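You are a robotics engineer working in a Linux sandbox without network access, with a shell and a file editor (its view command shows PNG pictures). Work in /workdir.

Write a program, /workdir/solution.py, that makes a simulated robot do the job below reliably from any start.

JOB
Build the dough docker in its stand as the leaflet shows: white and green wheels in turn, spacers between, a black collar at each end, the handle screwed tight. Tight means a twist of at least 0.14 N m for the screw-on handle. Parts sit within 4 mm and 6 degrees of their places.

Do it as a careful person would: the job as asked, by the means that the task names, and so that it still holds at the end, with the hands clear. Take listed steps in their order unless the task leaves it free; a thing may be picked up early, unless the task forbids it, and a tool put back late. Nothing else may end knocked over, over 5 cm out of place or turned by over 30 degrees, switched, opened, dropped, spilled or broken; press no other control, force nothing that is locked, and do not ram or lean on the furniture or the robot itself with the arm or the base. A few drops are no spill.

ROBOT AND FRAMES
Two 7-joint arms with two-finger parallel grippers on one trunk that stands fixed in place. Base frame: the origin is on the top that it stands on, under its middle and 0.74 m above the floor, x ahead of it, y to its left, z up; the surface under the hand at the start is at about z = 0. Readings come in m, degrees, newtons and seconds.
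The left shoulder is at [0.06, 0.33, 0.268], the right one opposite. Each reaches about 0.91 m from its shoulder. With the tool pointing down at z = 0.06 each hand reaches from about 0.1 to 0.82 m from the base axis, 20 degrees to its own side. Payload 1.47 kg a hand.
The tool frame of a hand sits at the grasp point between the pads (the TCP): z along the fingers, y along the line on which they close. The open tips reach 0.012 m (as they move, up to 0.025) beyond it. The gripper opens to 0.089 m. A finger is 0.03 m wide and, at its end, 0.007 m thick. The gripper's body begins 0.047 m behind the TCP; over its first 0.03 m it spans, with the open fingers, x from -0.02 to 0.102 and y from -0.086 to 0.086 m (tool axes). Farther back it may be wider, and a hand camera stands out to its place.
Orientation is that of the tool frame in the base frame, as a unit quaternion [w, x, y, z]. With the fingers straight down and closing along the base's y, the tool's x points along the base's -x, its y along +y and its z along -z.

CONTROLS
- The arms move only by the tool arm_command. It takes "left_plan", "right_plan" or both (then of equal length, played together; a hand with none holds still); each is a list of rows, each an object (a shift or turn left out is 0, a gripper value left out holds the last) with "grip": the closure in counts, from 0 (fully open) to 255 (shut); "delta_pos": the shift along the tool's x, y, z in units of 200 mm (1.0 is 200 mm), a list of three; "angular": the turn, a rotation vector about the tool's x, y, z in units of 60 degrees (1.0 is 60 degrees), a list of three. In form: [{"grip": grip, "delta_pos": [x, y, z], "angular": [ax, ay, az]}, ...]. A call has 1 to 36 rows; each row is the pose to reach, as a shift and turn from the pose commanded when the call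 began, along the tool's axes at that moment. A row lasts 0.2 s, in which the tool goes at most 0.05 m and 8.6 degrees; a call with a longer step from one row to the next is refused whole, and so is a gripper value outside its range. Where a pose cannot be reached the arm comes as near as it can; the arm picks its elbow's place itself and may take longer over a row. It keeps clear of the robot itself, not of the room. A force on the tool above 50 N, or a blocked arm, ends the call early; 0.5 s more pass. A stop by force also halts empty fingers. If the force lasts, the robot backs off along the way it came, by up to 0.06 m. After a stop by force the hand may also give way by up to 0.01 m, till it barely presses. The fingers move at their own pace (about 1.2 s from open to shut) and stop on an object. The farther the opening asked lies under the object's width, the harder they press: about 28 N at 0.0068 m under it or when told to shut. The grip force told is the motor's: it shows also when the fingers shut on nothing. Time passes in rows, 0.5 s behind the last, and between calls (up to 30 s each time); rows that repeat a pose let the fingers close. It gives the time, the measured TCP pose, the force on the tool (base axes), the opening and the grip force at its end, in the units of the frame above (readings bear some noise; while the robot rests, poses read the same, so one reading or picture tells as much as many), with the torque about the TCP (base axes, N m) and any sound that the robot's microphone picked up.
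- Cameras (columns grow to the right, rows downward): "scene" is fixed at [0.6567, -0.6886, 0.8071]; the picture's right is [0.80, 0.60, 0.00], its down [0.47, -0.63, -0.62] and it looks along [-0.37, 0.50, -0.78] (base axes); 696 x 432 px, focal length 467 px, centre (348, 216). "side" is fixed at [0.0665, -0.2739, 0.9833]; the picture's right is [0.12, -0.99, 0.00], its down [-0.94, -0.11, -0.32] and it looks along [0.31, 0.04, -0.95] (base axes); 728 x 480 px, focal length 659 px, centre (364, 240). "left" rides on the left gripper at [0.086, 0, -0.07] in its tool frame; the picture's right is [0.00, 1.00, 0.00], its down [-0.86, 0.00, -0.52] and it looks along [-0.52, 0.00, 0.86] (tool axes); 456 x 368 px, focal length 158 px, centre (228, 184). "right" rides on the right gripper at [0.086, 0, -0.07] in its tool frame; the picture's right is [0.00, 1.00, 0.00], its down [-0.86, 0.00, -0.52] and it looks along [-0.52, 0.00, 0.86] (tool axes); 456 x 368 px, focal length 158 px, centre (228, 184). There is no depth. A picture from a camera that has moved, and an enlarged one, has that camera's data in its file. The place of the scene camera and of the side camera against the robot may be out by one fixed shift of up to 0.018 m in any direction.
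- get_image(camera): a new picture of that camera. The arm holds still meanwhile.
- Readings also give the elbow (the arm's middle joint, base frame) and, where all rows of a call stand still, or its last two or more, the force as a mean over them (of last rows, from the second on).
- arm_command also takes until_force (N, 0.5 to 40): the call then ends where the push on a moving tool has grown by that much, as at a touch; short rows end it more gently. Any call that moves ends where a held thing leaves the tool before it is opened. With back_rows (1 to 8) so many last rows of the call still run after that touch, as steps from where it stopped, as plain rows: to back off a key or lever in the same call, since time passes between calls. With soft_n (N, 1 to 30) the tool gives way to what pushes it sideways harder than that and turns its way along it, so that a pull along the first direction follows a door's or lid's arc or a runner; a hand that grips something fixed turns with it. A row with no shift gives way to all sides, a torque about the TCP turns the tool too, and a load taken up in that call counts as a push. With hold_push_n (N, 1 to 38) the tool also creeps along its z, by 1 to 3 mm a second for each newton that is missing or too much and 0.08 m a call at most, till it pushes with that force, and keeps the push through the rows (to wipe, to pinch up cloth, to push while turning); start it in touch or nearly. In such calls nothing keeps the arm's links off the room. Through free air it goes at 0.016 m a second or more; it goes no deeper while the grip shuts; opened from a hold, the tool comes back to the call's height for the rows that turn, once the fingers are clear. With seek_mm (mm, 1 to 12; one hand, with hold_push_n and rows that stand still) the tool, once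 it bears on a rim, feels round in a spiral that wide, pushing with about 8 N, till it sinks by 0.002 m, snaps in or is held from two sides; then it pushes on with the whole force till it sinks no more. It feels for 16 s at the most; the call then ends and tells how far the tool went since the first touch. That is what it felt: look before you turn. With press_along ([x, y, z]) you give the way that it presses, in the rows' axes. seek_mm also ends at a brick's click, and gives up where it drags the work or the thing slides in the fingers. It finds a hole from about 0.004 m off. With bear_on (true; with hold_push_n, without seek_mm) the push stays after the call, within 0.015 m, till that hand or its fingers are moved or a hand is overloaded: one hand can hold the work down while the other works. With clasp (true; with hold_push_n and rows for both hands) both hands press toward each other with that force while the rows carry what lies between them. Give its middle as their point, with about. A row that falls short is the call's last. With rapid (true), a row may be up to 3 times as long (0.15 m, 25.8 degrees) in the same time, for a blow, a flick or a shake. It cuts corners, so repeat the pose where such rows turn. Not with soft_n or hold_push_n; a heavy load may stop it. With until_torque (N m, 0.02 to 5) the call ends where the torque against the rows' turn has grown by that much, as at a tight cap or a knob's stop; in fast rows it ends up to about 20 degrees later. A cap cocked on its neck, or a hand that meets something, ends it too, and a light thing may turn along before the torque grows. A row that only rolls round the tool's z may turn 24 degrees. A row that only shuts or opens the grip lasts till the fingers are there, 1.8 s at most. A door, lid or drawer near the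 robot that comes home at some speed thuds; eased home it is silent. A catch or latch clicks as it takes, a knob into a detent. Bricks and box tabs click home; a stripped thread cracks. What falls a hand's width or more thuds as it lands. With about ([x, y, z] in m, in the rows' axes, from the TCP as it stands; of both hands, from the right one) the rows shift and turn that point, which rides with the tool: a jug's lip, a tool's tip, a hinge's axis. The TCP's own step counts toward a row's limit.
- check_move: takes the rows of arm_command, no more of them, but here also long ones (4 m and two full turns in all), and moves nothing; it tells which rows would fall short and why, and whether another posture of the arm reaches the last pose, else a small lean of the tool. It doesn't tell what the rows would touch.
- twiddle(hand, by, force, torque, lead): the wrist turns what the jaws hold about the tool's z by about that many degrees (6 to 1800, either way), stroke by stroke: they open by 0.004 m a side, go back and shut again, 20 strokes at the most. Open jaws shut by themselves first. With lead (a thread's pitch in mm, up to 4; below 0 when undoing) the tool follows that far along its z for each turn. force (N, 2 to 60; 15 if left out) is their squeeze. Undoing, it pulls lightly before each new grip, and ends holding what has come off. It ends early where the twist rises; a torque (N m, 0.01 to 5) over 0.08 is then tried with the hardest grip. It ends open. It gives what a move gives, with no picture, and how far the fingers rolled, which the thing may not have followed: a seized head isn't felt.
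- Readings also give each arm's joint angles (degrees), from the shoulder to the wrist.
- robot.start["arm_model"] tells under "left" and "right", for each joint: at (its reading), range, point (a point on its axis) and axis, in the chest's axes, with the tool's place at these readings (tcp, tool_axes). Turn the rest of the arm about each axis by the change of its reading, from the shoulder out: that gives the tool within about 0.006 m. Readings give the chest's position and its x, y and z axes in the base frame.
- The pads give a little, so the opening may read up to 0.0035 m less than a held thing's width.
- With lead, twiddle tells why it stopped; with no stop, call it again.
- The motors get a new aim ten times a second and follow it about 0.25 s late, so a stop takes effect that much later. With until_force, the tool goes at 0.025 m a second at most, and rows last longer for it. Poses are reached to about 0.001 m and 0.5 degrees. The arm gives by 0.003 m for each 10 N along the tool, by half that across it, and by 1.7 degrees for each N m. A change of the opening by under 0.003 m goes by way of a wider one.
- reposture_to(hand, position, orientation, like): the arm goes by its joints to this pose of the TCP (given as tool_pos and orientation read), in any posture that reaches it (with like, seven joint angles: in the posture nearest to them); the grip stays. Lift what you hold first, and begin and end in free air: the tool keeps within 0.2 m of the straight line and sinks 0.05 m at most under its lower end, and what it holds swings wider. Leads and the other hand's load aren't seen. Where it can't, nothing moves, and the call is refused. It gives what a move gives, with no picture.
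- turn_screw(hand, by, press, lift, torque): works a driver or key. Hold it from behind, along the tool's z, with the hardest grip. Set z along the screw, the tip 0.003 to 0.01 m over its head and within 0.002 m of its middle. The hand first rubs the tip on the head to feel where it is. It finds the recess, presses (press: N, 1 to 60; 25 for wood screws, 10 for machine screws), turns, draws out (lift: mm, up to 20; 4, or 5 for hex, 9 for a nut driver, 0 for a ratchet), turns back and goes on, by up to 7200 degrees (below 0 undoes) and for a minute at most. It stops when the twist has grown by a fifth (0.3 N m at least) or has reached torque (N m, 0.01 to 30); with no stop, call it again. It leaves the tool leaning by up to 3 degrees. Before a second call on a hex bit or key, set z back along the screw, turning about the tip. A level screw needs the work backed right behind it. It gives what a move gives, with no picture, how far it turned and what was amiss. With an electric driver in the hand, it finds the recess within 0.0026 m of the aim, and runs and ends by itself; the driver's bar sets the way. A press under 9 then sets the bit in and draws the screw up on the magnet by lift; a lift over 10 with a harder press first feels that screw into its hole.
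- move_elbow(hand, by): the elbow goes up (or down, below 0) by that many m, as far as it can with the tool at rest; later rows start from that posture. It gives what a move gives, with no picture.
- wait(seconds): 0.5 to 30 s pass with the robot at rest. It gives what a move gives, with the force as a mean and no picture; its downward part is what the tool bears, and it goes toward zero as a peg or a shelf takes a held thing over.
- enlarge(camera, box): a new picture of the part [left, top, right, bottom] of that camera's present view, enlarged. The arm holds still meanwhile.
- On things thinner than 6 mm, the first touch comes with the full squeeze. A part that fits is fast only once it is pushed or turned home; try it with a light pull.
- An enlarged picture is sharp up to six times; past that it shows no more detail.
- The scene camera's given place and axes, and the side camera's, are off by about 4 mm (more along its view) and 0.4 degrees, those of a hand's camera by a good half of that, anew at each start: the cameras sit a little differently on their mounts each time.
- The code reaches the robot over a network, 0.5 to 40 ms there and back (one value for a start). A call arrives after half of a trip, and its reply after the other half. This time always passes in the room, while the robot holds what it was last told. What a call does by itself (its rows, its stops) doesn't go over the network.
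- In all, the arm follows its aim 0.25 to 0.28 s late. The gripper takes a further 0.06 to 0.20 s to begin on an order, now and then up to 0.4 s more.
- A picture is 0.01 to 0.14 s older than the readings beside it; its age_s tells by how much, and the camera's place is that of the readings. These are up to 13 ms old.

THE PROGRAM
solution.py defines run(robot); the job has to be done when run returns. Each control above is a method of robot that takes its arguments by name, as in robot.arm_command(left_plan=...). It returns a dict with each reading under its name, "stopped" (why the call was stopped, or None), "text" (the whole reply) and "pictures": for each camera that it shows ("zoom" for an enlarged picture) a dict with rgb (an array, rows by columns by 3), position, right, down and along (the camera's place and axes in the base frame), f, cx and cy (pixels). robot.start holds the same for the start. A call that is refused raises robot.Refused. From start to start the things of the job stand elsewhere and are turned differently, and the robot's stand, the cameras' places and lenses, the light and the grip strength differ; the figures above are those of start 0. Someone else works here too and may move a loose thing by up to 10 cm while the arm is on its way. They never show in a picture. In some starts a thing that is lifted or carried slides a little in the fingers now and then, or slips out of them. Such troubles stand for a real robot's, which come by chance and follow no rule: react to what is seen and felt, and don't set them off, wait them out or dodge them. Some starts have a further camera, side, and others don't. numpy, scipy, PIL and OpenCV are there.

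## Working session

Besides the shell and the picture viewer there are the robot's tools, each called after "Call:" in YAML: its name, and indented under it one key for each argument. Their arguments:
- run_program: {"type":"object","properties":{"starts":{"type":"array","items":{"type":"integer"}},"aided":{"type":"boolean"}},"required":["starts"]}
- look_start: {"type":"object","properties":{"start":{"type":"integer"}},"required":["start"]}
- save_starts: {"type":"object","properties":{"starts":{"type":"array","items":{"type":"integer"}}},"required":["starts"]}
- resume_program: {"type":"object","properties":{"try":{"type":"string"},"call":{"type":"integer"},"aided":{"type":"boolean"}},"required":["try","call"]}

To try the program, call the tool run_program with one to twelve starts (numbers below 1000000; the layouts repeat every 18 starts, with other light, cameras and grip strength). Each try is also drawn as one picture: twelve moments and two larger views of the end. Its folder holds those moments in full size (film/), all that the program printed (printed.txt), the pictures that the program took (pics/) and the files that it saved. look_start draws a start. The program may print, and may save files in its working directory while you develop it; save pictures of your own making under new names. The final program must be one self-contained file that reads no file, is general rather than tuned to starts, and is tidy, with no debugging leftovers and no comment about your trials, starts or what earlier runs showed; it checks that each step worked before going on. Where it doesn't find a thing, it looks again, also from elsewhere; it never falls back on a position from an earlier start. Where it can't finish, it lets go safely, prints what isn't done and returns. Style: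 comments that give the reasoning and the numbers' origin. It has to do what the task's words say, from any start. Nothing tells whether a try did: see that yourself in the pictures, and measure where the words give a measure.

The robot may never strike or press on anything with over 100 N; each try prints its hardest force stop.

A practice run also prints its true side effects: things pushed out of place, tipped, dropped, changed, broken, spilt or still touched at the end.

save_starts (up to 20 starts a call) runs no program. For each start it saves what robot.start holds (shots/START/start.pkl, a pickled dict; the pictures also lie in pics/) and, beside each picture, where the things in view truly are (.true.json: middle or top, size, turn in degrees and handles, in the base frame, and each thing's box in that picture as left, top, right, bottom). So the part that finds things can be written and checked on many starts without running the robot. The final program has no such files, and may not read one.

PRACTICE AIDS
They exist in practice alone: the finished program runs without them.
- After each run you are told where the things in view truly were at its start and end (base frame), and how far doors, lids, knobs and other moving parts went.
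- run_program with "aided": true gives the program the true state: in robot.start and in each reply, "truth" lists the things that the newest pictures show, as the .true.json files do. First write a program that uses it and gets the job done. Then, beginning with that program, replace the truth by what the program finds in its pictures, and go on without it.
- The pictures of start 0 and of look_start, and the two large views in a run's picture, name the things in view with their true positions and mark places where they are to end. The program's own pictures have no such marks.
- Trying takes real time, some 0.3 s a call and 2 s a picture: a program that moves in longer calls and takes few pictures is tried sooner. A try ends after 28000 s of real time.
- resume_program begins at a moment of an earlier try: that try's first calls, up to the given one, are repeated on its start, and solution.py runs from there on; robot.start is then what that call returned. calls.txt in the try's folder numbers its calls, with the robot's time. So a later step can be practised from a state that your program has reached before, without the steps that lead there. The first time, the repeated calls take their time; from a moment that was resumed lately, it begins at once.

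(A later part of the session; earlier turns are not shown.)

```bash
cd /workdir && cat src/a_base.py src/b_arm.py
```

```text
"""Build the dough docker: thread 15 rings on the upright axle in the leaflet's order, and screw the handle on.

The fixed cameras are several mm off, too much for a bore with 0.5 mm of play a side, so they only serve to find the
two boards of parts. All else is measured with the camera on the working hand, calibrated on the axle's tip. Each
part is spotted by its colour, placed exactly by fitting its outline to the picture's edges, looked at again in the
hand, led down the axle and then looked for on the stack. A step that fails raises Trouble and is tried again after
a new look.

Lengths are in m and angles in degrees, in the base frame unless said otherwise. The robot's figures come from its
data sheet; the sizes and colours of the parts, the boards and the stand were measured in enlarged pictures.
"""
from contextlib import suppress

import cv2
import numpy as np
from scipy.ndimage import gaussian_filter
from scipy.optimize import least_squares
from scipy.spatial.transform import Rotation

# ---------------------------------------------------------------- geometry and pictures

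UP = np.array([0.0, 0.0, 1.0])


def unit(v):
    return np.asarray(v, float) / np.linalg.norm(v)


def heading(deg):
    return np.array([np.cos(np.radians(deg)), np.sin(np.radians(deg))])


def bearing(v):
    return float(np.degrees(np.arctan2(v[1], v[0])))


def wrap(deg, period=360.0):
    return (deg + period / 2) % period - period / 2


def at(xy, z):
    return np.array([xy[0], xy[1], z], float)


def tool_axes(yaw, lean=0.0):
    """Fingers down, turned by yaw about the vertical; lean tips the wrist toward the camera's side."""
    return (Rotation.from_euler("z", yaw, degrees=True)
            * Rotation.from_euler("y", 180 - lean, degrees=True)).as_matrix()


def project(pic, points):
    """Pixels (array indices) of points in the base frame."""
    q = np.asarray(points, float) - pic["position"]
    depth = np.maximum(q @ pic["along"], 1e-3)
    return np.stack([pic["cx"] - 0.5 + pic["f"] * (q @ pic["right"]) / depth,
                     pic["cy"] - 0.5 + pic["f"] * (q @ pic["down"]) / depth], -1)


def sample(pic, points):
    """Colours at a 2-D array of points, and which of them lie inside the picture."""
    uv = project(pic, points).astype(np.float32)
    rows, cols = pic["rgb"].shape[:2]
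    seen = (uv[..., 0] >= 0) & (uv[..., 0] <= cols - 1) & (uv[..., 1] >= 0) & (uv[..., 1] <= rows - 1)
    rgb = cv2.remap(pic["rgb"].astype(np.float32), uv[..., 0], uv[..., 1], cv2.INTER_LINEAR,
                    borderMode=cv2.BORDER_REPLICATE)
    return rgb, seen


def plan_grid(middle, half, z, step):
    """Points of a level square; the first index runs along x, the second along y."""
    n = int(round(half / step))
    ticks = np.arange(-n, n + 1) * step
    x, y = np.meshgrid(middle[0] + ticks, middle[1] + ticks, indexing="ij")
    return np.stack([x, y, np.full_like(x, z)], -1)


def ring_mean(image, inner, outer, step):
    """Mean of a plan image over a ring round each of its points."""
    n = int(np.ceil(outer / step))
    r = np.hypot(*np.mgrid[-n:n + 1, -n:n + 1]) * step
    kernel = ((r >= inner) & (r <= outer)).astype(np.float32)
    return cv2.filter2D(image.astype(np.float32), -1, kernel / kernel.sum(), borderType=cv2.BORDER_CONSTANT)


def chroma(rgb):
    """log(R/G), log(G/B) and log brightness: the first two don't depend on the exposure."""
    log = np.log(rgb + 4.0)                  # the 4 keeps the grain of dark pixels from passing for colour
    return log[..., 0] - log[..., 1], log[..., 1] - log[..., 2], np.log(rgb.mean(-1) + 4.0)


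# ---------------------------------------------------------------- one arm and its camera

CAMERA = (0.086, 0, -0.07)               # the hand camera's told place, in tool axes


class Trouble(Exception):
    """A step did not work; the text says which."""


def rotation(quaternion):
    w, x, y, z = quaternion
    return Rotation.from_quat([x, y, z, w]).as_matrix()


def angle_between(axes, other):
    return float(np.degrees(Rotation.from_matrix(axes.T @ other).magnitude()))


def finger_length(opening):
    """How far the tips reach past the TCP: 0.012 m when open, up to 0.025 as the links swing in."""
    return float(np.interp(opening, [0.02, 0.04, 0.055, 0.075, 0.089], [0.0245, 0.0232, 0.021, 0.0165, 0.012]))


class Arm:
    """Moves count from the measured pose, so each one also takes out what the last one was off by."""

    def __init__(self, robot, name, readings):
        self.robot, self.name, self.readings = robot, name, readings
        model = readings["arm_model"][name]
        chest = np.array(readings["chest position"])
        self.zero, self.limits = np.array(model["at"]), np.array(model["range"])
        self.points = chest + np.vstack([model["point"], model["tcp"]])
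        self.directions = np.vstack([model["axis"], self.axes.T])
        self.shoulder = self.points[0, :2]
        pic = readings["pictures"][name]
        self.lens = {"f": pic["f"], "cx": pic["cx"], "cy": pic["cy"], "size": pic["rgb"].shape[1::-1]}
        self.camera_shift = np.zeros(3)       # the camera's true place less its told one, in tool axes
        self.tip = None                       # the axle's tip as this arm measures it
        self.cast = np.zeros(2)               # its camera's colour cast
        self.parked = False
        self.reply = {}

    def read(self, what):
        return self.readings[f"{self.name}_{what}"]

    def note(self, reply):
        self.readings.update(reply)
        self.reply = reply

    @property
    def pos(self):
        return np.array(self.read("tool_pos"))

    @property
    def axes(self):
        return rotation(self.read("orientation"))

    @property
    def yaw(self):
        return bearing(self.axes[:, 1]) - 90

    @property
    def lean(self):
        return bearing(-self.axes[2, [2, 0]])

    def azimuth(self, point):
        return bearing(point[:2] - self.shoulder)

    def radius(self, point):
        return float(np.linalg.norm(point[:2] - self.shoulder))

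    def links(self, angles):
        """For many postures: the seven joints' points and the TCP; their axes and the tool's three."""
        points = np.tile(self.points, (len(angles), 1, 1))
        directions = np.tile(self.directions, (len(angles), 1, 1))
        for j in range(7):
            turn = Rotation.from_rotvec(directions[:, j] * np.radians(angles[:, j:j + 1] - self.zero[j]))
            turn = turn.as_matrix().transpose(0, 2, 1)
            points[:, j + 1:] = points[:, j:j + 1] + (points[:, j + 1:] - points[:, j:j + 1]) @ turn
            directions[:, j + 1:] = directions[:, j + 1:] @ turn
        return points, directions

    def postures(self, tcps, axes):
        """Joint angles, the joints' points and whether each pose is reached, with the third joint at 0.

        That keeps the elbow upright over the shoulder; left alone it drifts out toward pole and walls.
        """
        tcps, axes = np.array(tcps), np.array(axes)
        sign = np.sign(self.directions[0, 2])
        azimuth = np.array([self.azimuth(p) for p in tcps])
        roll = (np.degrees(np.arctan2(axes[:, 1, 1], axes[:, 0, 1])) - 90 - azimuth) % 360
        angles = np.tile([0.0, -10, 0, 125, 0, 60, 0], (len(tcps), 1))      # a first guess: elbow up, hand down
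        angles[:, 0], angles[:, 6] = sign * azimuth, sign * (180 - roll)
        for _ in range(14):                                        # damped Newton steps; a radian counts as 0.2 m
            points, directions = self.links(angles)
            twist = Rotation.from_matrix(axes @ directions[:, 7:]).as_rotvec()
            error = np.hstack([tcps - points[:, 7], 0.2 * twist])
            rates = np.dstack([np.cross(directions[:, :7], points[:, 7:] - points[:, :7]), 0.2 * directions[:, :7]])
            rates[:, 2] = 0
            step = rates @ np.linalg.solve(rates.transpose(0, 2, 1) @ rates + 1e-4 * np.eye(6), error[..., None])
            angles += np.clip(np.degrees(step[..., 0]), -25, 25)
        within = ((angles > self.limits[:, 0] + 3) & (angles < self.limits[:, 1] - 3)).all(1)
        bent = angles[:, 3] > 38                                   # the arm is straight at 23 degrees
        within &= np.abs(angles[:, 6]) < 168                       # room for the last small turns of the wrist
        return angles, points, within & bent & (np.linalg.norm(error, axis=1) < 0.001)

    def reposture(self, point, axes):
        """A joint move into the upright posture. False if the robot refuses it."""
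        angles, _, reached = self.postures([point], [axes])
        if not reached[0]:
            return False
        x, y, z, w = Rotation.from_matrix(axes).as_quat()
        try:
            self.note(self.robot.reposture_to(hand=self.name, position=list(map(float, point)),
                                              orientation=[w, x, y, z], like=angles[0].tolist()))
        except self.robot.Refused:
            return False
        if self.reply["stopped"]:
            raise Trouble(f"a move ended early ({self.reply['stopped']})")
        return np.linalg.norm(self.pos - point) < 0.015 and angle_between(self.axes, axes) < 5

    def fly(self, *poses):
        """Go through free air to the first of some poses (TCP, axes) that the robot finds a way to."""
        def glide(point, axes):
            return self.can_reach(point, axes) and self.line(point, axes)

        if any(self.reposture(*pose) for pose in poses[:12]):
            return
        # Joint moves want more room from the pole than straight ones, and a leaning wrist can't pass its own arm.
        for point, axes in poses[:4]:
            halfway, upright = (self.pos + point) / 2, tool_axes(bearing(axes[:, 1]) - 90)
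            if not self.reposture(halfway, upright) and glide(halfway, self.axes):
                self.reposture(halfway, upright)
            if self.reposture(point, axes) or glide(point, axes):
                return
        raise Trouble("the arm finds no way to where it has to go")

    def rows(self, point, axes, pace, turn_pace):
        """Even steps to a pose, in arm_command's units of 0.2 m and 60 degrees."""
        shift = self.axes.T @ (point - self.pos)
        turn = Rotation.from_matrix(self.axes.T @ axes).as_rotvec(degrees=True)
        count = int(np.ceil(max(np.linalg.norm(shift) / pace, np.linalg.norm(turn) / turn_pace, 1)))
        return [{"delta_pos": (shift * t / 0.2).tolist(), "angular": (turn * t / 60).tolist()}
                for t in np.arange(1, count + 1) / count]

    def command(self, rows, **options):
        """Play some rows. False if they were stopped or fell short."""
        self.note(self.robot.arm_command(**{f"{self.name}_plan": rows}, **options))
        return not self.reply["stopped"] and "out of reach" not in self.reply["text"]

    def line(self, point, axes=None, pace=0.04, **options):
        """A straight move, in rows within the limits of 0.05 m and 8.6 degrees. False if it ends early."""
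        return self.command(self.rows(point, self.axes if axes is None else axes, pace, 8.0), **options)

    def swing(self, centre, degrees, **options):
        """Turn the hand about an upright line through a point, anticlockwise from above."""
        count, axes = int(np.ceil(abs(degrees) / 8)), self.axes
        rows = [{"angular": (axes[2] * degrees * t / 60).tolist()} for t in np.arange(1, count + 1) / count]
        return self.command(rows, about=(axes.T @ (at(centre, self.pos[2]) - self.pos)).tolist(), **options)

    def roll(self, degrees, pace, **options):
        """Turn the upright hand about its own axis, anticlockwise from above."""
        count = max(int(np.ceil(abs(degrees) / pace)), 1)
        rows = [{"angular": [0, 0, -degrees * t / 60]} for t in np.arange(1, count + 1) / count]
        return self.command(rows, **options)

    def can_reach(self, point, axes):
        rows = self.rows(point, axes, 0.08, 30.0)
        return "fall short" not in self.robot.check_move(**{f"{self.name}_plan": rows})["text"]

    def settle(self, point, axes, within=0.0008, about=(0, 0, 0)):
        """Moves end up to 3 mm off, which the readings show: go again until a point on the tool is in place."""
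        for _ in range(5):
            miss = point - self.pos + (axes - self.axes) @ about
            # Height matters less than the sideways miss; the arm gets no nearer than 0.5 degrees.
            if np.linalg.norm(miss * (1, 1, 0.4)) < within and angle_between(self.axes, axes) < 0.7:
                return
            if not self.line(point, axes):
                raise Trouble(f"a move ended early ({self.reply['stopped'] or 'out of reach'})")

    def fold(self, azimuth):
        """Stand high over the arm's own foot; hand and elbow then keep within 0.24 m of it, short of any wall."""
        side = 90 if (self.yaw - self.azimuth(self.pos)) % 360 < 180 else 270
        return at(self.shoulder + 0.16 * heading(azimuth), 0.56), tool_axes(azimuth + side)

    def rise(self, z):
        if self.pos[2] < z - 0.005:
            self.line(at(self.pos, z))

    def open_to(self, width):
        """The opening falls evenly with the counts, from 0.0895 m at 0 to nothing at 255."""
        self.command([{"grip": int(np.clip(round(255 * (1 - width / 0.0895)), 0, 255))}])

    def look(self, point, half, below=0.0):
        """An enlarged picture of what lies within half of a point and so far below it, with the camera's true place."""
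        axes = self.axes
        camera = {"position": self.pos + axes @ CAMERA, "right": axes[:, 1],
                  "down": axes @ (-0.856, 0, -0.517), "along": axes @ (-0.517, 0, 0.856), **self.lens}
        uv = project(camera, [point + at(half * heading(a), 0) for a in range(0, 360, 30)] + [point - below * UP])
        size = np.array(self.lens["size"])
        low = np.clip(np.floor(uv.min(0)), 0, size - 24)
        high = np.clip(np.ceil(uv.max(0)), low + 24, size)
        pic = dict(self.robot.enlarge(camera=self.name, box=[int(v) for v in (*low, *high)])["pictures"]["zoom"])
        for key in ("position", "right", "down", "along"):
            pic[key] = np.array(pic[key], float)
        pic["position"] = pic["position"] + axes @ self.camera_shift
        pic["cast"] = self.cast
        return pic
```

```bash
cd /workdir && cat src/c_find.py src/d_fit.py
```

```text
# ---------------------------------------------------------------- finding things in plan views

# Outer radius, radius of the solid disc, thickness, number of pins.
RINGS = {"collar": (0.015, 0.015, 0.010, 0), "spacer": (0.011, 0.011, 0.009, 0),
         "white": (0.0275, 0.018, 0.010, 16), "green": (0.0275, 0.018, 0.010, 10)}
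BORE, CHAMFER, BEVEL = 0.0055, 0.0008, 0.0005       # a bore's radius, the cut on its edge and that on a rim
BOARD_Z, PEG_Z = 0.012, 0.020            # a board's top; where a part rests on its peg
HANDLE_LENGTH, HANDLE_HALF, FERRULE = 0.075, 0.012, 0.0145
WOOD = (0.34, 0.43)                      # the boards' chroma above that of the table


def woody(red, yellow):
    """Yellower than table, wall and paper under any cast, and less red than the spacers."""
    return (yellow > 0.27) & (red < 0.45)


def find_boards(pictures):
    """Middles of the two wooden boards, each about 0.22 m across, by the votes of all the pictures."""
    step = 0.005
    grid = plan_grid((0.4, 0.0), 0.8, BOARD_Z, step)             # all that the arms can reach
    votes = np.zeros(grid.shape[:2], np.float32)
    for pic in pictures:
        rgb, seen = sample(pic, grid)
        votes += seen & woody(*chroma(rgb)[:2])
    cover = ring_mean(np.minimum(votes, 2), 0, 0.11, step)
    boards = []
    for _ in range(2):
        i = np.unravel_index(cover.argmax(), cover.shape)
        if cover[i] > 0.2:                                       # an arm may hide most of a board
            boards.append(grid[i][:2])
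        cover[np.linalg.norm(grid - grid[i], axis=-1) < 0.23] = 0
    return boards


def colour_cast(pic):
    """A camera's cast, from the boards' wood, as the chroma that the table has in it."""
    red, yellow, _ = chroma(pic["rgb"].astype(float))
    wood = woody(red, yellow) & (red > 0.1)                      # not the green wheels
    if wood.sum() < 200:
        return np.zeros(2)
    return np.array([np.median(red[wood]), np.median(yellow[wood])]) - WOOD


def ramp(x, low, high):
    return np.clip((x - low) / (high - low), 0, 1)


def daylight(pic):
    """The table's log brightness in a picture; each picture has an exposure of its own."""
    red, yellow, light = chroma(pic["rgb"][::4, ::4].astype(float))
    red, yellow = red - pic["cast"][0], yellow - pic["cast"][1]
    wood = np.hypot(red - WOOD[0], yellow - WOOD[1]) < 0.08
    table = (np.hypot(red, yellow) < 0.06) & (light > 4.2)
    levels = np.r_[light[wood] + 0.19, light[table]]             # the wood is that much darker than the table
    return np.median(levels) if len(levels) > 30 else 5.0


def likeness(pic, rgb, kind):
    """From 0 to 1: how much colours look like a material. The bounds lie halfway to the look-alikes."""
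    red, yellow, light = chroma(rgb)
    red, yellow = red - pic["cast"][0], yellow - pic["cast"][1]
    light = light - daylight(pic)
    if kind == "green":
        return ramp(yellow - red, 0.3, 0.55) * ramp(-red, -0.15, 0.05)
    if kind == "spacer":
        return ramp(red, 0.42, 0.50)
    if kind == "handle":
        return ramp(red - 0.35 * yellow, 0.225, 0.275)
    if kind == "brass":
        return ramp(yellow, 0.65, 0.85) * ramp(red, 0.05, 0.15)
    if kind == "collar":
        return ramp(-light, 0.3, 0.5) * ramp(-np.abs(yellow), -0.3, -0.2)
    warm = np.maximum(ramp(red + yellow, 0.08, 0.16), ramp(rgb.min(-1), 225, 240))      # glare has no hue
    return ramp(light, -0.1, 0.1) * ramp(-yellow, -0.3, -0.2) * warm                    # white wheels, paper


def peaks(score, grid, least, apart, most=8):
    """The best points of a plan image, as (point, score)."""
    score, found = score.copy(), []
    while len(found) < most and score.max() > least:
        i = np.unravel_index(score.argmax(), score.shape)
        found.append((grid[i], float(score[i])))
        score[np.linalg.norm(grid - grid[i], axis=-1) < apart] = 0
    return found


def spot_rings(pic, kind, middle, half, z):
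    """Rings of a kind that lie flat, as (middle of the top face if that is at z, score)."""
    outer, disc, _, pins = RINGS[kind]
    step = 0.001
    grid = plan_grid(middle, half + 0.045, z, step)
    rgb, seen = sample(pic, grid)
    like = likeness(pic, rgb, kind) * seen
    body = ring_mean(like, BORE + 0.0015, disc - 0.001, step)
    around = ring_mean(like + ~seen, outer + 0.003, outer + 0.009, step)
    score = body - 1.3 * around                                  # a larger patch of the colour scores under 0
    if pins:                                                     # a wheel also has a hole, and pins round it
        score -= 0.5 * ring_mean(like, 0, BORE - 0.002, step) + ramp(-ring_mean(like, 0.02, 0.025, step), -0.2, 0)
    score[np.abs(grid - at(middle, z)).max(-1) > half] = 0
    return peaks(score, grid, 0.4, 1.6 * outer)


def spot_handles(pic, middle, half, foot_z):
    """Upright handles, as (middle of the top face, score): the wood's colour fills every level of one."""
    step, levels = 0.001, []
    for height in np.linspace(FERRULE, HANDLE_LENGTH, 5):
        grid = plan_grid(middle, half + 0.03, foot_z + height, step)
        rgb, seen = sample(pic, grid)
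        like = likeness(pic, rgb, "handle") * seen
        levels.append(ring_mean(like, 0, HANDLE_HALF, step))
    around = ring_mean(like + ~seen, 0.019, 0.026, step)
    score = 0.5 * (np.min(levels, 0) + np.mean(levels, 0)) - around
    score[np.abs(grid - at(middle, grid[0, 0, 2])).max(-1) > half] = 0
    return peaks(score, grid, 0.4, 0.05)


def spot_fallen_handle(pic, middle, half):
    """Where the picture is most like a handle on its side, as (its middle, bearing of its brass foot, score)."""
    step = 0.002
    grid = plan_grid(middle, half, BOARD_Z + HANDLE_HALF, step)
    rgb, seen = sample(pic, grid)
    wood, brass = ((likeness(pic, rgb, kind) * seen).astype(np.float32) for kind in ("handle", "brass"))
    offsets, joint = plan_grid((0, 0), 0.056, 0, step)[..., :2], HANDLE_LENGTH / 2 - FERRULE

    def mean(image, mask):
        return cv2.filter2D(image, -1, (mask / mask.sum()).astype(np.float32), borderType=cv2.BORDER_CONSTANT)

    found = []
    for way in range(0, 360, 10):
        along, across = offsets @ heading(way), np.abs(offsets @ heading(way + 90))
        beyond = np.maximum(np.abs(along) - HANDLE_LENGTH / 2, across - HANDLE_HALF)       # how far outside it
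        score = (mean(wood, (beyond < 0) & (along < joint)) + 0.3 * mean(brass, (beyond < 0) & (along > joint))
                 - 1.3 * mean(wood, (beyond > 0.006) & (beyond < 0.014)))
        found += [(point, way, value) for point, value in peaks(score, grid, 0.5, 0.05, 1)]
    return max(found, key=lambda match: match[2], default=None)


def spot_stand(pic, middle, half):
    """The stand's dark plate, 0.087 m square with a bright bolt 0.05 m out toward each corner: (middle, yaw)."""
    step = 0.001
    grid = plan_grid(middle, half + 0.08, 0.006, step)
    rgb, seen = sample(pic, grid)
    dark = likeness(pic, rgb, "collar") * seen
    score = ring_mean(dark, 0.02, 0.042, step) - 1.5 * ring_mean(dark + ~seen, 0.064, 0.075, step)
    light = chroma(rgb)[2]
    bolts = np.clip(ring_mean(light, 0, 0.0025, step) - ring_mean(light, 0.005, 0.008, step), 0, 0.4)
    best = (0.12, None)                                          # bolts are at least an eighth brighter than the plate
    for point, _ in peaks(score, grid, 0.4, 0.06, 3):
        i, j = np.round((point - grid[0, 0])[:2] / step).astype(int)
        if min(i, j, len(grid) - 1 - i, len(grid) - 1 - j) < 64:           # in mm: the bolts, sought within 12
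            continue
        matches = []                                             # for each degree of yaw and each shift
        for yaw in range(90):
            corners = [np.round(50.3 * heading(yaw + 45 + 90 * k)).astype(int) for k in range(4)]
            windows = [bolts[i + a - 12:i + a + 13, j + b - 12:j + b + 13] for a, b in corners]
            matches.append(np.sort(windows, 0)[1:].mean(0))      # the axle may hide one bolt
        matches = gaussian_filter(np.array(matches), (2, 1, 1), mode=("wrap", "nearest", "nearest"))
        if matches.max() > best[0]:
            yaw, *shift = np.unravel_index(matches.argmax(), matches.shape)
            best = (matches.max(), (point[:2] + (np.array(shift) - 12) * step, float(yaw)))
    return best[1]


def spot_leaflet(pic, stand, back):
    """How far behind the stand the leaflet's foot runs, where the table gives way to paper."""
    depths, along = np.arange(0.1, 0.34, 0.002), np.arange(-0.14, 0.14, 0.004)
    xy = stand + depths[:, None, None] * back + along[None, :, None] * np.array([-back[1], back[0]])
    rgb, seen = sample(pic, np.dstack([xy, np.full(xy.shape[:2], 0.003)]))
    paper = (likeness(pic, rgb, "white") * seen).mean(1)
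    rise = [paper[i:i + 12].mean() - paper[i - 8:i].mean() for i in range(8, len(depths) - 12)]
    return depths[8 + np.argmax(rise)] if max(rise) > 0.3 else None


# ---------------------------------------------------------------- exact places, by fitting outlines to edges
# An outline is an array of short strokes (from, to) in a thing's own frame: the origin is the
# middle of its top face and x points to the camera, which decides what edges are in view.

def arc(radius, z, first, last, count):
    ring = np.array([at(radius * heading(a), z) for a in np.linspace(first, last, count + 1)])
    return np.stack([ring[:-1], ring[1:]], 1)


def edge(a, b, count):
    line = np.linspace(a, b, count + 1)
    return np.stack([line[:-1], line[1:]], 1)


def turned(points, degrees):
    return points @ Rotation.from_euler("z", degrees, degrees=True).as_matrix().T


def ring_outline(kind, view, threaded=False):
    """The round edges of a ring that show along a line of sight; on the axle, the shaft hides the far ones."""
    _, disc, thick, pins = RINGS[kind]
    if pins or abs(unit(view)[2]) > 0.74:
        strokes = [arc(BORE, -CHAMFER, 0, 360, 36), arc(BORE + CHAMFER, 0, 120, 240, 8)]
        rim = [arc(disc, -BEVEL, 0, 360, 60), arc(disc - BEVEL, 0, -60, 60, 12)]
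    else:                                # seen from under 48 degrees, the top face hides half of each chamfer
        strokes = [arc(BORE + CHAMFER, 0, 0, 360, 36), arc(BORE, -CHAMFER, 120, 240, 10)]
        rim = [arc(disc - BEVEL, 0, 0, 360, 60), arc(disc, -BEVEL, -70, 70, 16)]
    if pins:                             # a wheel's bevel shows as one line, and the pins hide its foot
        strokes += [arc(disc - 0.0004, -0.0004, 0, 360, 60)]
    else:
        strokes += rim + [arc(disc, BEVEL - thick, -75, 75, 30)]
    strokes = np.concatenate(strokes)
    hidden = (strokes[:, 0, 0] < 0) & (np.abs(strokes[:, 0, 1]) < BORE + 0.001)
    return strokes[~hidden] if threaded else strokes


def pin_outline(kind):
    """The top edges of a wheel's pins, one of them along x. A pin narrows from 6.3 to 2.4 mm."""
    outer, disc, _, pins = RINGS[kind]
    root, tip = np.array([disc + 0.002, 0.0027, -0.001]), np.array([outer - 0.0008, 0.0013, -0.001])
    mirror = np.array([1, -1, 1])
    pin = np.concatenate([edge(root, tip, 2), edge(root * mirror, tip * mirror, 2), edge(tip, tip * mirror, 1)])
    return np.concatenate([turned(pin, 360 * k / pins) for k in range(pins)])


def tip_outline():
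    """The axle's end: a 6 mm face, a chamfer, 8 mm of thread's width and the 10 mm shaft."""
    strokes = [arc(0.0029, 0, 0, 360, 40)]
    for side in (-1, 1):
        strokes += [edge([0, side * 0.004, -0.002], [0, side * 0.004, -0.012], 8),
                    edge([0, side * 0.005, -0.018], [0, side * 0.005, -0.04], 8)]
    return np.concatenate(strokes)


def handle_outline(from_above=True):
    """The edges of the handle that show when one of its flats faces along x."""
    half, flat = HANDLE_HALF, HANDLE_HALF - 0.0028                # its corners are cut by 2.8 mm
    low = FERRULE - HANDLE_LENGTH
    side = np.concatenate([edge([half, -flat, -CHAMFER], [half, flat, -CHAMFER], 6),
                           edge([half, flat, -CHAMFER], [flat, half, -CHAMFER], 1)])
    strokes = [turned(side, 90 * k) for k in range(4 if from_above else 1)]
    strokes.append(edge([half, -flat, low], [half, flat, low], 10))
    for x, y in ((half, flat), (half, -flat), (flat, half), (flat, -half)):
        strokes.append(edge([x, y, -0.003], [x, y, low + 0.002], 10))
    return np.concatenate(strokes)


def ferrule_outline():
    """The near edge of the round metal foot of the handle."""
    return arc(0.011, 0.0004 - HANDLE_LENGTH, -50, 50, 14)


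def fallen_outline():
    """The handle on its side about its middle, with its foot along x."""
    standing = np.concatenate([handle_outline(from_above=False), ferrule_outline()])
    return (standing + HANDLE_LENGTH / 2 * UP)[..., ::-1] * (-1, 1, 1)


def edge_map(pic, blur):
    """Each pixel's edge as a vector at twice its normal's angle, of length near 1 on any clear edge."""
    if ("edges", blur) not in pic:
        log = np.log(pic["rgb"].astype(np.float32) + 10)
        layers = np.dstack([log.mean(-1), 2 * (log[..., 0] - log[..., 1]), log[..., 1] - log[..., 2]])
        layers = cv2.GaussianBlur(layers, (0, 0), blur) * blur * 2.5          # a step's slope is now its height
        gy, gx = np.gradient(layers, axis=(0, 1))
        double = np.dstack([(gx * gx - gy * gy).sum(-1), (2 * gx * gy).sum(-1)])
        strength = np.sqrt(np.linalg.norm(double, axis=-1)) + 1e-6
        size = 2 * int(round(1.5 * blur)) + 1
        nearby = cv2.dilate(strength, np.ones((size, size), np.uint8))
        pic["edges", blur] = double / (strength * (nearby + 0.08))[..., None]     # steps under 8 % count as grain
    return pic["edges", blur]


def agreement(pic, strokes, blur):
    """From 0 to 1, for each of many placed outlines: how well it lies on the picture's edges."""
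    uv = project(pic, strokes).astype(np.float32)
    middle, way = uv.mean(2), uv[:, :, 1] - uv[:, :, 0]
    seen = cv2.remap(edge_map(pic, blur), middle[..., 0], middle[..., 1], cv2.INTER_LINEAR)
    x, y = way[..., 0], way[..., 1]
    return np.maximum((seen[..., 0] * (y * y - x * x) - seen[..., 1] * 2 * x * y) / (x * x + y * y + 1e-6), 0).mean(1)


def fit(pic, point, outline, spun=None, spin=0.0, reach=0.004, depth=0.0, turn=0.0, tilt=0.0, frame=np.eye(3)):
    """Fit an outline near a point; the strokes in spun also turn about its axis.

    It may shift by reach in the frame's xy plane, by depth along the line of sight, turn about the
    frame's z and tilt about its y (degrees). Gives (point, spin, axis, agreement).
    """
    view = point - pic["position"]
    outline = turned(outline, bearing(-view @ frame))
    scale = np.linalg.norm(view) / pic["f"]                     # m per pixel
    coarse = float(np.clip(round(0.0007 / scale), 1, 4))        # the first blur: 0.7 mm, about a chamfer's width

    def place(p):
        where = point + p[:, :2] @ frame[:, :2].T
        where += p[:, 2:3] * (where - pic["position"]) / np.linalg.norm(view)
        return where, frame @ Rotation.from_euler("y", p[:, 4:5], degrees=True).as_matrix()

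    def score(p, blur):
        where, axes = place(p)
        strokes = outline.reshape(-1, 3) @ axes.transpose(0, 2, 1)
        if spun is not None:
            axes = axes @ Rotation.from_euler("z", spin + p[:, 3:4], degrees=True).as_matrix()
            strokes = np.concatenate([strokes, spun.reshape(-1, 3) @ axes.transpose(0, 2, 1)], 1)
        return agreement(pic, (strokes + where[:, None]).reshape(len(p), -1, 2, 3), blur)

    # First try a lattice fine enough that one of its points lies on the blurred edges; then climb.
    spans = np.array([reach, reach, depth, turn, tilt])
    steps = np.array([1.5 * coarse * scale] * 2 + [0.006, 4.0, 8.0]) * (spans > 0)

    def lattice(counts):
        return np.stack(np.meshgrid(*[np.arange(-n, n + 1) for n in counts]), -1).reshape(-1, 5) * steps

    grid = lattice(np.round(spans / np.maximum(steps, 1e-9)).astype(int))
    values = np.concatenate([score(grid[i:i + 500], coarse) for i in range(0, len(grid), 500)])
    seeds = [grid[np.where(grid[:, 2] == level, values, 0).argmax()] for level in np.unique(grid[:, 2]) if depth]
    for _ in range(3):                                           # climb from the best of each depth and the best hills
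        seeds.append(grid[values.argmax()])
        values[(np.abs(grid - seeds[-1]) <= 1.01 * steps)[:, :2].all(1)] = 0
    free, found = (spans > 0).astype(int), []
    for p in np.unique(seeds, axis=0):
        for size, blur in ((0.5, coarse), (0.25, (coarse + 1) / 2), (0.25, 1.0), (0.1, 1.0)):
            moves = lattice(free if size < 0.5 else free * (1, 1, 0, 1, 1))        # blurred edges mislead about depth
            for _ in range(5):
                near = score(p + size * moves, blur)
                p = p + size * moves[near.argmax()]
                if near.argmax() == len(moves) // 2:
                    break
        found.append((near.max(), p))
    value, p = max(found, key=lambda f: f[0])
    where, axes = place(p[None])
    return where[0], spin + p[3], axes[0][:, 2], float(value)
```

```bash
cd /workdir && cat src/e_bench.py; sed -n 1,250p src/f_job.py
```

```text
# ---------------------------------------------------------------- what stands where, and how to get at it

SEAT_Z, TIP_Z = 0.080, 0.239             # the axle's shoulder for the first collar; its end
HOVER_Z = 0.32                           # TCP height for travel: the fingers or a held ring clear the axle by 0.05 m
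OVER_HANDLE_Z = 0.37                     # the same with the handle on the axle, or slid down to the fingers' tips


class Part:
    """A loose part: the middle of its top face and, if known, the bearing of a pin or a flat."""

    def __init__(self, kind, top, score=1.0, spin=None):
        self.kind, self.top, self.score, self.spin = kind, top, score, spin
        self.slope = None                                        # the bearing in which it tilts, if it does
        self.lean = 0.0                                          # once held, the hand's lean at which it hangs straight
        self.misses = 0                                          # goes at the axle that failed with this grip
        if kind == "handle":
            self.width, self.height, self.pitch = 2 * HANDLE_HALF, HANDLE_LENGTH, 90.0
        else:
            outer, _, self.height, pins = RINGS[kind]
            self.width, self.pitch = 2 * outer, 360.0 / pins if pins else None
        self.opening = self.width + 0.018                        # 9 mm a side, and still clear of its neighbours
        self.carry_z = OVER_HANDLE_Z if kind == "handle" else HOVER_Z
        self.headroom = 0.05 if kind == "handle" else 0.035      # this far over the grip, the tips clear its top

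    def yaws(self):
        """Tool yaws that put each pad on a flat of the handle or on two pins of a wheel, both at one height."""
        step = self.pitch or 15.0
        yaws = np.arange(0, 360, step)
        if self.pitch and self.spin is not None:
            yaws += self.spin + (0 if self.kind == "handle" else 90 + step / 2)
        return yaws if self.slope is None else yaws[np.abs(wrap(yaws - self.slope, 180)) <= 0.6 * step]

    def grasp(self, axes):
        """The TCP for a grip. The tips end 2.5 mm under a ring on its peg, or 2 mm over what it lies on."""
        if self.kind == "handle":
            return self.top - (0, 0, 0.02)
        bottom = self.top[2] - self.height
        lowest = bottom - 0.0025 if abs(bottom - PEG_Z) < 0.003 else bottom + 0.002
        lowest += 0.012 * abs(axes[2, 0])                       # a leaning finger's corner hangs lower
        past = (self.top[2] - self.height / 2 - lowest) / -axes[2, 2]
        return self.top - (0, 0, self.height / 2) - axes[:, 2] * (finger_length(self.width) - past)

    def poses(self):
        """The hand may lean to get clear, but only so far toward the camera that it still sees the part's face."""
        leans = [0] if self.kind == "handle" else range(-40, 11 if self.pitch else 31, 10)
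        frames = [tool_axes(yaw, lean) for yaw in self.yaws() for lean in leans]
        return [(self.grasp(axes), axes) for axes in frames]


class FallenHandle(Part):
    """The handle on its side. It is gripped with its foot toward the camera; leaning the hand then sets it upright."""

    def __init__(self, middle, way):
        super().__init__("handle", middle - HANDLE_LENGTH / 2 * way)
        self.way = way                                           # from its top to its foot

    def poses(self):
        """Grips along its upper half, with the fingers' lowest corner 3 mm over its underside."""
        poses = []
        for lean in (0, -15, -30):
            axes = tool_axes(bearing(self.way), lean)
            past = (HANDLE_HALF - 0.003 - 0.015 * abs(axes[2, 0])) / -axes[2, 2]
            poses += [(self.top + far * self.way - axes[:, 2] * (finger_length(self.width) - past), axes)
                      for far in (0.03, 0.02, 0.04, 0.01)]
        return poses


def hand_balls(opening):
    """The hand as balls (x, y, z, radius) in tool axes, after the data sheet and the scene pictures."""
    balls = [(*CAMERA, 0.021), (0.06, 0, -0.105, 0.012), (-0.058, 0, -0.10, 0.032),
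             (0, 0, -0.07, 0.024), (0, 0, -0.11, 0.045), (0, 0, -0.16, 0.048), (0, 0, -0.21, 0.05)]
    for side in (-1, 1):
        y = side * opening / 2
        balls += [(x, y + side * 0.004, finger_length(opening) - 0.004, 0.005) for x in (-0.011, 0, 0.011)]
        balls += [(0, y + side * 0.008, -0.005, 0.015), (0, y + side * 0.02, -0.04, 0.02),
                  (0, side * 0.045, -0.075, 0.026)]
    return np.array(balls)


class Bench:
    """The stand, the leaflet and the loose parts as last seen, and the clearance of poses among them."""

    def __init__(self, arms):
        self.arms = arms
        self.stand = self.back = self.leaflet = None            # back: from the stand toward the leaflet
        self.stack_z = SEAT_Z
        self.parts, self.pegs = [], []                          # pegs: those that parts have been taken from

    def posts(self, arm, spare):
        """Upright obstacles but the spare part, as rows of (x, y, radius, top, the gap wanted)."""
        posts = [(0, 0, 0.05, 0.06, 0.008)] + [(x, 0, 0.027, 0.11, 0.008) for x in (-0.06, 0, 0.05)]   # trunk
        posts += [(*other.shoulder, 0.06, 0.33, 0.015) if other is arm else (*other.shoulder, 0.08, 0.9, 0.03)
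                  for other in self.arms]
        if self.stand is not None:                               # the axle, the stack and the stand
            posts += [(*self.stand, radius, top, 0.02) for radius, top in
                      ((0.005, TIP_Z), (0.028, self.stack_z), (0.035, 0.045))]
        posts += [(*part.top[:2], 0.016 if part.kind == "handle" else part.width / 2, part.top[2],
                   0.02 if part.kind == "handle" else 0.008) for part in self.parts if part is not spare]
        posts += [(*peg, radius, top, 0.003) for peg in self.pegs for radius, top in ((0.0095, PEG_Z), (0.0035, 0.028))]
        return np.array(posts)

    def clearance(self, arm, tcps, axes, opening, spare=None):
        """For each pose the least gap, as a share of the gap wanted and at most 1; -1 if out of reach."""
        tcps, axes = np.array(tcps), np.array(axes)
        _, joints, reached = arm.postures(tcps, axes)
        hand = hand_balls(opening)
        wrist, elbow = joints[:, 4:5], joints[:, 3:4]
        forearm = wrist + np.array([0, 0.25, 0.5, 1])[:, None] * (elbow - wrist)
        middles = np.concatenate([tcps[:, None] + hand[:, :3] @ axes.transpose(0, 2, 1), forearm], 1)
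        radii = np.r_[hand[:, 3], 0.052, 0.055, 0.055, 0.075]
        x, y, radius, top, wanted = self.posts(arm, spare).T
        aside = np.maximum(np.hypot(middles[..., :1] - x, middles[..., 1:2] - y) - radius, 0)
        gaps = [((np.hypot(aside, np.maximum(middles[..., 2:] - top, 0)) - radii[:, None]) / wanted).min(2)]
        pole = np.linalg.norm(np.cross(middles - (0, 0, 0.1), unit([-0.26, 0, 1])), axis=-1)   # it leans back
        gaps.append((pole - 0.018 - radii) / 0.03)
        if self.leaflet is not None:                             # it leans 30 degrees, up to a wall 0.15 m behind
            ahead = self.leaflet - (middles[..., :2] - self.stand) @ self.back
            gaps.append((np.minimum(0.866 * ahead + 0.5 * middles[..., 2], ahead + 0.15) - radii) / 0.025)
        return np.where(reached, np.clip(np.min(gaps, (0, 2)), -1, 1), -1)

    def rank(self, arm, poses, opening, spare=None):
        """Poses (TCP, axes) that the arm can come down to from above, as (merit, TCP, axes), the best first."""
        tcps, axes = np.array([p for p, _ in poses]), np.array([a for _, a in poses])
        above = np.array([at(p, max(p[2], HOVER_Z)) for p in tcps])
        clear = np.minimum(self.clearance(arm, tcps, axes, opening, spare),
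                           self.clearance(arm, above, axes, opening, spare))
        angles, joints, _ = arm.postures(above, axes)
        lean = np.degrees(np.arccos(np.clip(-axes[:, 2, 2], -1, 1)))
        elbow_out = np.linalg.norm(joints[:, 3, :2] - arm.shoulder, axis=1) * (angles[:, 1] < 0)
        # Clearance counts most; then an upright hand, and a wrist far from the end of its roll.
        merit = (clear - lean / np.where(axes[:, 2, 0] < 0, 70, 100) - (angles[:, 6] / 150) ** 2 * 0.2
                 - np.maximum(elbow_out - 0.19, 0) * 5)          # a wall may stand 0.25 m behind the shoulder
        return [(merit[i], tcps[i], axes[i]) for i in np.argsort(-merit) if clear[i] > 0.1]


# ---------------------------------------------------------------- the job

ORDER = ["collar", "white"] + ["spacer", "green", "spacer", "white"] * 3 + ["collar"]       # from the leaflet
PITCH = 0.00125                          # of an 8 mm thread
HANDLE_SEAT_Z = 0.2265                   # the handle's foot when it is screwed home
SEATED = 0.33                            # N m: over twice the 0.14 asked, and past the 0.25 just before the seat
FAIR_FIT = 0.44                          # a part seen in full agrees with its outline by 0.45 to 0.7
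POOR_FIT = 0.35                          # an outline in the wrong place can agree that much


def measure(pic, part, reach, depth=0.0, tilt=0.0, yaw=0.0):
    """Fit a part's outline near its supposed place: (top, spin, axis, agreement). It may tilt toward the yaw."""
    options = {"frame": Rotation.from_euler("z", yaw, degrees=True).as_matrix(), "tilt": tilt}
    if part.kind == "handle":
        facing = bearing(pic["position"] - part.top) - yaw
        known = part.spin is not None
        outline = handle_outline(from_above=pic["position"][2] > part.top[2])
        top, spin, axis, score = fit(pic, part.top, ferrule_outline(), outline,
                                     facing + (wrap(part.spin - yaw - facing, 90) if known else 0),
                                     reach, depth, 4 if known else 44, **options)
        return top, spin + yaw, axis, score
    outline = ring_outline(part.kind, part.top - pic["position"])
    top, spin, axis, score = fit(pic, part.top, outline, reach=reach, depth=depth, **options)
    if part.pitch:
        top, spin, axis, score = fit(pic, top, outline, pin_outline(part.kind), 0.0, 0.001, min(depth, 0.003),
                                     part.pitch / 2, **options)
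    return top, spin + yaw, axis, score


def measure_fallen(pic, middle, way):
    """Fit the handle on its side; one end may rest on a peg or a board's edge. Gives (the part, agreement)."""
    frame = Rotation.from_euler("z", way, degrees=True).as_matrix()
    middle, spin, up, score = fit(pic, middle, np.zeros((0, 2, 3)), fallen_outline(), 0.0, 0.006, 0.012, 8, 16, frame)
    along = at(heading(way + spin), 0)
    return FallenHandle(middle, unit(along - UP * (along @ up) / up[2])), score


def best_fit(fits):
    return max(fits, key=lambda found: found[3])


def height_on_axle(pic, tip, top):
    """Where the line of sight through a fitted point passes the axle."""
    view = top - pic["position"]
    return top[2] + (tip - top)[:2] @ view[:2] / (view[:2] @ view[:2]) * view[2]


def ring_offset(arm, kind, top):
    """How far a ring round the axle is seen from where it should be; a poor fit counts as far."""
    pic = arm.look(top, 0.05)
    seen, _, _, score = fit(pic, top, ring_outline(kind, top - pic["position"], threaded=True), reach=0.004)
    return np.linalg.norm(seen - top) if score > 0.27 else np.inf


def holds(arm, part):
    """The pads give by up to 3.5 mm, and two pins a side make a wheel 1.5 mm narrower."""
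    return -0.005 < arm.read("opening") - part.width < 0.003


class Job:
    """One arm, the nearer to the stand, does the work; the other helps only with what that one can't get at."""

    def __init__(self, robot):
        self.robot = robot
        readings = dict(robot.start)
        self.arms = [Arm(robot, name, readings) for name in ("left", "right")]
        self.bench = Bench(self.arms)
        self.boards = []
        self.working = self.held = None                          # the arm at work and the part in its hand
        self.origin = None                                       # where that part's top was, and the hand's axes
        self.aim = None                                          # (arm, TCP, axes) of the go that is under way
        self.failed = []                                         # aims that came to nothing
        self.to_do = ORDER + ["handle"]

    # ------------------------------------------------------------ getting about and looking

    def park(self, arm, work):
        """Fold an arm up, and turn it so that neither hand nor elbow points at the work or the pole."""
        def room(azimuth):
            hand, elbow = arm.shoulder + 0.16 * heading(azimuth), arm.shoulder - 0.13 * heading(azimuth)
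            gaps = [np.linalg.norm(end - place[:2]) for end in (hand, elbow) for place in work]
            return min(*gaps, np.linalg.norm(hand - (-0.14, 0)) + 0.15) - abs(azimuth) / 4000

        arm.rise(HOVER_Z)
        if not arm.parked:
            arm.fly(arm.fold(arm.azimuth(arm.pos)))
            arm.parked = True
        for azimuth in sorted(range(-165, 166, 15), key=room, reverse=True):
            if abs(azimuth - arm.azimuth(arm.pos)) < 5 or arm.reposture(*arm.fold(azimuth)):
                break

    def use(self, arm, work):
        """Clear the other arm out of the way of these places, and get this one ready."""
        if arm is not self.working or arm is not self.arms[0]:
            self.park(*(other for other in self.arms if other is not arm), work)
        self.working = arm
        if arm.parked:
            arm.fly(arm.fold(arm.azimuth(np.mean([place[:2] for place in work], 0))))
            arm.parked = False
        arm.rise(HOVER_Z)
        if arm.tip is None and self.bench.stand is not None:
            self.hover(arm, self.bench.stand, 0.42)
            arm.cast = colour_cast(arm.look(at(self.bench.stand, 0), 0.42))
            self.calibrate(arm)

    def hover(self, arm, xy, z, yaws=range(0, 360, 30)):
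        """Go over a point, or as near to that as the arm comes freely."""
        places = [xy] + [xy + far * heading(a) for far in (0.07, 0.14) for a in range(0, 360, 45)]
        ranked = self.bench.rank(arm, [(at(p, z), tool_axes(yaw)) for p in places for yaw in yaws], 0.089)
        ranked.sort(key=lambda option: 3 * np.linalg.norm(option[1][:2] - xy) - option[0])
        arm.rise(HOVER_Z)
        arm.fly(*(option[1:] for option in ranked))

    def take_stock(self, arm, middle, half):
        """Look at a square of the bench and put what is there in place of what was thought to be."""
        bench = self.bench
        pic = arm.look(at(middle, 0.03), 1.3 * half + 0.02)

        def behind(part, xy, radius, top):
            sights = np.linspace(part.top, pic["position"], 120)
            return ((np.linalg.norm(sights[:, :2] - xy[:2], axis=1) < radius) & (sights[:, 2] < top)).any()

        def hidden(part):                                        # by the stand and its stack
            return behind(part, bench.stand, 0.035, bench.stack_z + 0.02)

        def covered(part):                                       # it would show in this picture if it were there
            corners = plan_grid(part.top, 0.035, part.top[2], 0.035)
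            return np.abs(part.top[:2] - middle[:2]).max() < half - 0.015 and sample(pic, corners)[1].all()

        def plausible(part):                                     # not on the trunk's foot, nor drawn on the leaflet
            offset = part.top[:2] - bench.stand
            return (part.score > 0.5 and not hidden(part) and np.linalg.norm(part.top[:2]) > 0.07
                    and (bench.leaflet is None or offset @ bench.back < bench.leaflet))

        fresh = [Part("handle", top, score) for top, score in spot_handles(pic, middle, half, PEG_Z)]
        for kind, (_, _, thick, _) in RINGS.items():
            fresh += [Part(kind, top, score) for top, score in spot_rings(pic, kind, middle, half, PEG_Z + thick)]
        fresh = list(filter(plausible, fresh))
        # Spacers and handle are both reddish wood: where one patch passes for both, the better match stands.
        for handle in [part for part in fresh if part.kind == "handle"]:
            rivals = [part for part in fresh if part.kind == "spacer" and behind(part, handle.top, 0.02, handle.top[2])]
            losers = [handle] if any(rival.score > handle.score for rival in rivals) else rivals
            fresh = [part for part in fresh if part not in losers]
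        kept = [part for part in bench.parts if hidden(part) or not covered(part)]
        bench.parts = fresh + [old for old in kept if not any(
            new.kind == old.kind and np.linalg.norm(new.top - old.top) < 0.025 for new in fresh)]
        return pic

    def search_boards(self):
        """The first pictures should show both boards; if not, fold the arms out of the view and look round."""
        pictures = list(self.robot.start["pictures"].values())
        for azimuth in (0, 60, -60, None):
            self.boards = find_boards(pictures)
            if len(self.boards) == 2:
                return
            if azimuth is None:
                raise Trouble("the two boards of parts were not found")
            for arm in self.arms:
                arm.rise(HOVER_Z)
                arm.fly(arm.fold(azimuth), arm.fold(arm.azimuth(arm.pos)))
                arm.parked = True
            pictures += [self.robot.get_image(camera=name)["pictures"][name] for name in ("scene", "left", "right")]

    def survey(self):
        """Find the boards, then the stand between them, the leaflet behind it and the parts."""
        bench = self.bench
        self.search_boards()
        middle = np.mean(self.boards, 0)
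        self.arms.sort(key=lambda arm: arm.radius(middle))
        arm = self.arms[0]
        back = heading(bearing(self.boards[0] - self.boards[1]) + 90)
        back *= np.sign(back @ (middle - arm.shoulder))
        self.use(arm, self.boards)
        for aside in (0, -40, 40):
            self.hover(arm, middle + 0.05 * back, 0.42, [bearing(-back) + aside])
            pic = arm.look(at(middle, 0), 0.42)
            arm.cast = pic["cast"] = colour_cast(pic)
            stand = spot_stand(pic, middle, 0.15)
            if stand is not None:
                bench.stand = stand[0]
                bench.back = max(map(heading, stand[1] + 90 * np.arange(4)), key=lambda way: way @ back)
                bench.leaflet = spot_leaflet(pic, bench.stand, bench.back)
                if bench.leaflet is not None:
                    break
        if bench.stand is None:
            raise Trouble("the stand was not found")
        self.calibrate(arm)
        for board in self.boards:
            self.hover(arm, board, HOVER_Z)
            self.take_stock(arm, board, 0.17)

    def calibrate(self, arm):
        """See the axle's tip from several sides: that gives its place and the camera's true one on the hand."""
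        bench, views = self.bench, []
        guess = at(bench.stand, TIP_Z)

        def misses(x):
            return np.concatenate([np.cross(at(x, TIP_Z) - camera - axes @ x[2:], way) for camera, axes, way in views])

        for roll in (100, 260, 180, 60, 300):
            axes = tool_axes(arm.azimuth(guess) + roll)
            tcps = [guess - axes @ (x, 0, 0.038) for x in (-0.02, 0.035)]
            tcps = [tcp for _, tcp, _ in bench.rank(arm, [(tcp, axes) for tcp in tcps], 0.089)]
            if not tcps or not arm.reposture(at(tcps[0], HOVER_Z), axes):
                continue
            for tcp in tcps:
                arm.line(tcp, axes)
                pic = arm.look(guess - (0, 0, 0.008), 0.035)
                point, _, _, score = fit(pic, guess, tip_outline(), reach=0.012)
                if score > 0.2:
                    views.append((pic["position"], arm.axes, unit(point - pic["position"])))
            arm.rise(HOVER_Z)
            if len(views) >= 4:                                  # lines of sight are good to 0.3 mm; one may be false
                x = least_squares(lambda x: np.r_[misses(x), 0.02 * x[2:]] / 0.0003, np.r_[guess[:2], 0, 0, 0],
                                  loss="cauchy", x_scale=0.001).x
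                if (np.linalg.norm(misses(x).reshape(-1, 3), axis=1) < 0.0005).sum() >= 4:
                    arm.tip, arm.camera_shift = at(x, TIP_Z), x[2:]
                    bench.stand = x[:2]
                    return
        raise Trouble("the axle's tip could not be measured")

    # ------------------------------------------------------------ picking a part up

    def failures(self, part):
        """How many goes at this place came to nothing."""
        return sum(np.linalg.norm(part.top[:2] - tcp[:2]) < 0.025 for _, tcp, _ in self.failed)

    def candidates(self, kind):
        """Clearly seen parts first, and of those the nearest to the axle, while the stack is still low."""
        return sorted((part for part in self.bench.parts if part.kind == kind),
                      key=lambda part: np.linalg.norm(part.top[:2] - self.bench.stand)
                      + max(0.8 - part.score, 0) + 0.2 * self.failures(part))

    def seek_fallen_handle(self, pic, place):
        """From one side a lying handle can pass for a standing one, so the better fitting outline decides."""
        bench, match = self.bench, spot_fallen_handle(pic, place, 0.2)
        if match is None or (bench.leaflet is not None and (match[0][:2] - bench.stand) @ bench.back > bench.leaflet):
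            return
        pic = self.working.look(match[0], 0.07)
        fallen, score = measure_fallen(pic, *match[:2])
        if score > max([POOR_FIT] + [measure(pic, part, 0.01)[3] for part in self.candidates("handle")]):
            bench.parts = [fallen]

    def choose(self, kind):
        """A part and a grip for it. If none is known, look over the boards again and then all round the stand."""
        bench = self.bench
        around = [bench.stand + 0.22 * heading(bearing(bench.back) + a) for a in (180, 120, 240, 60, 300)]
        for place in [None] + self.boards + around:
```

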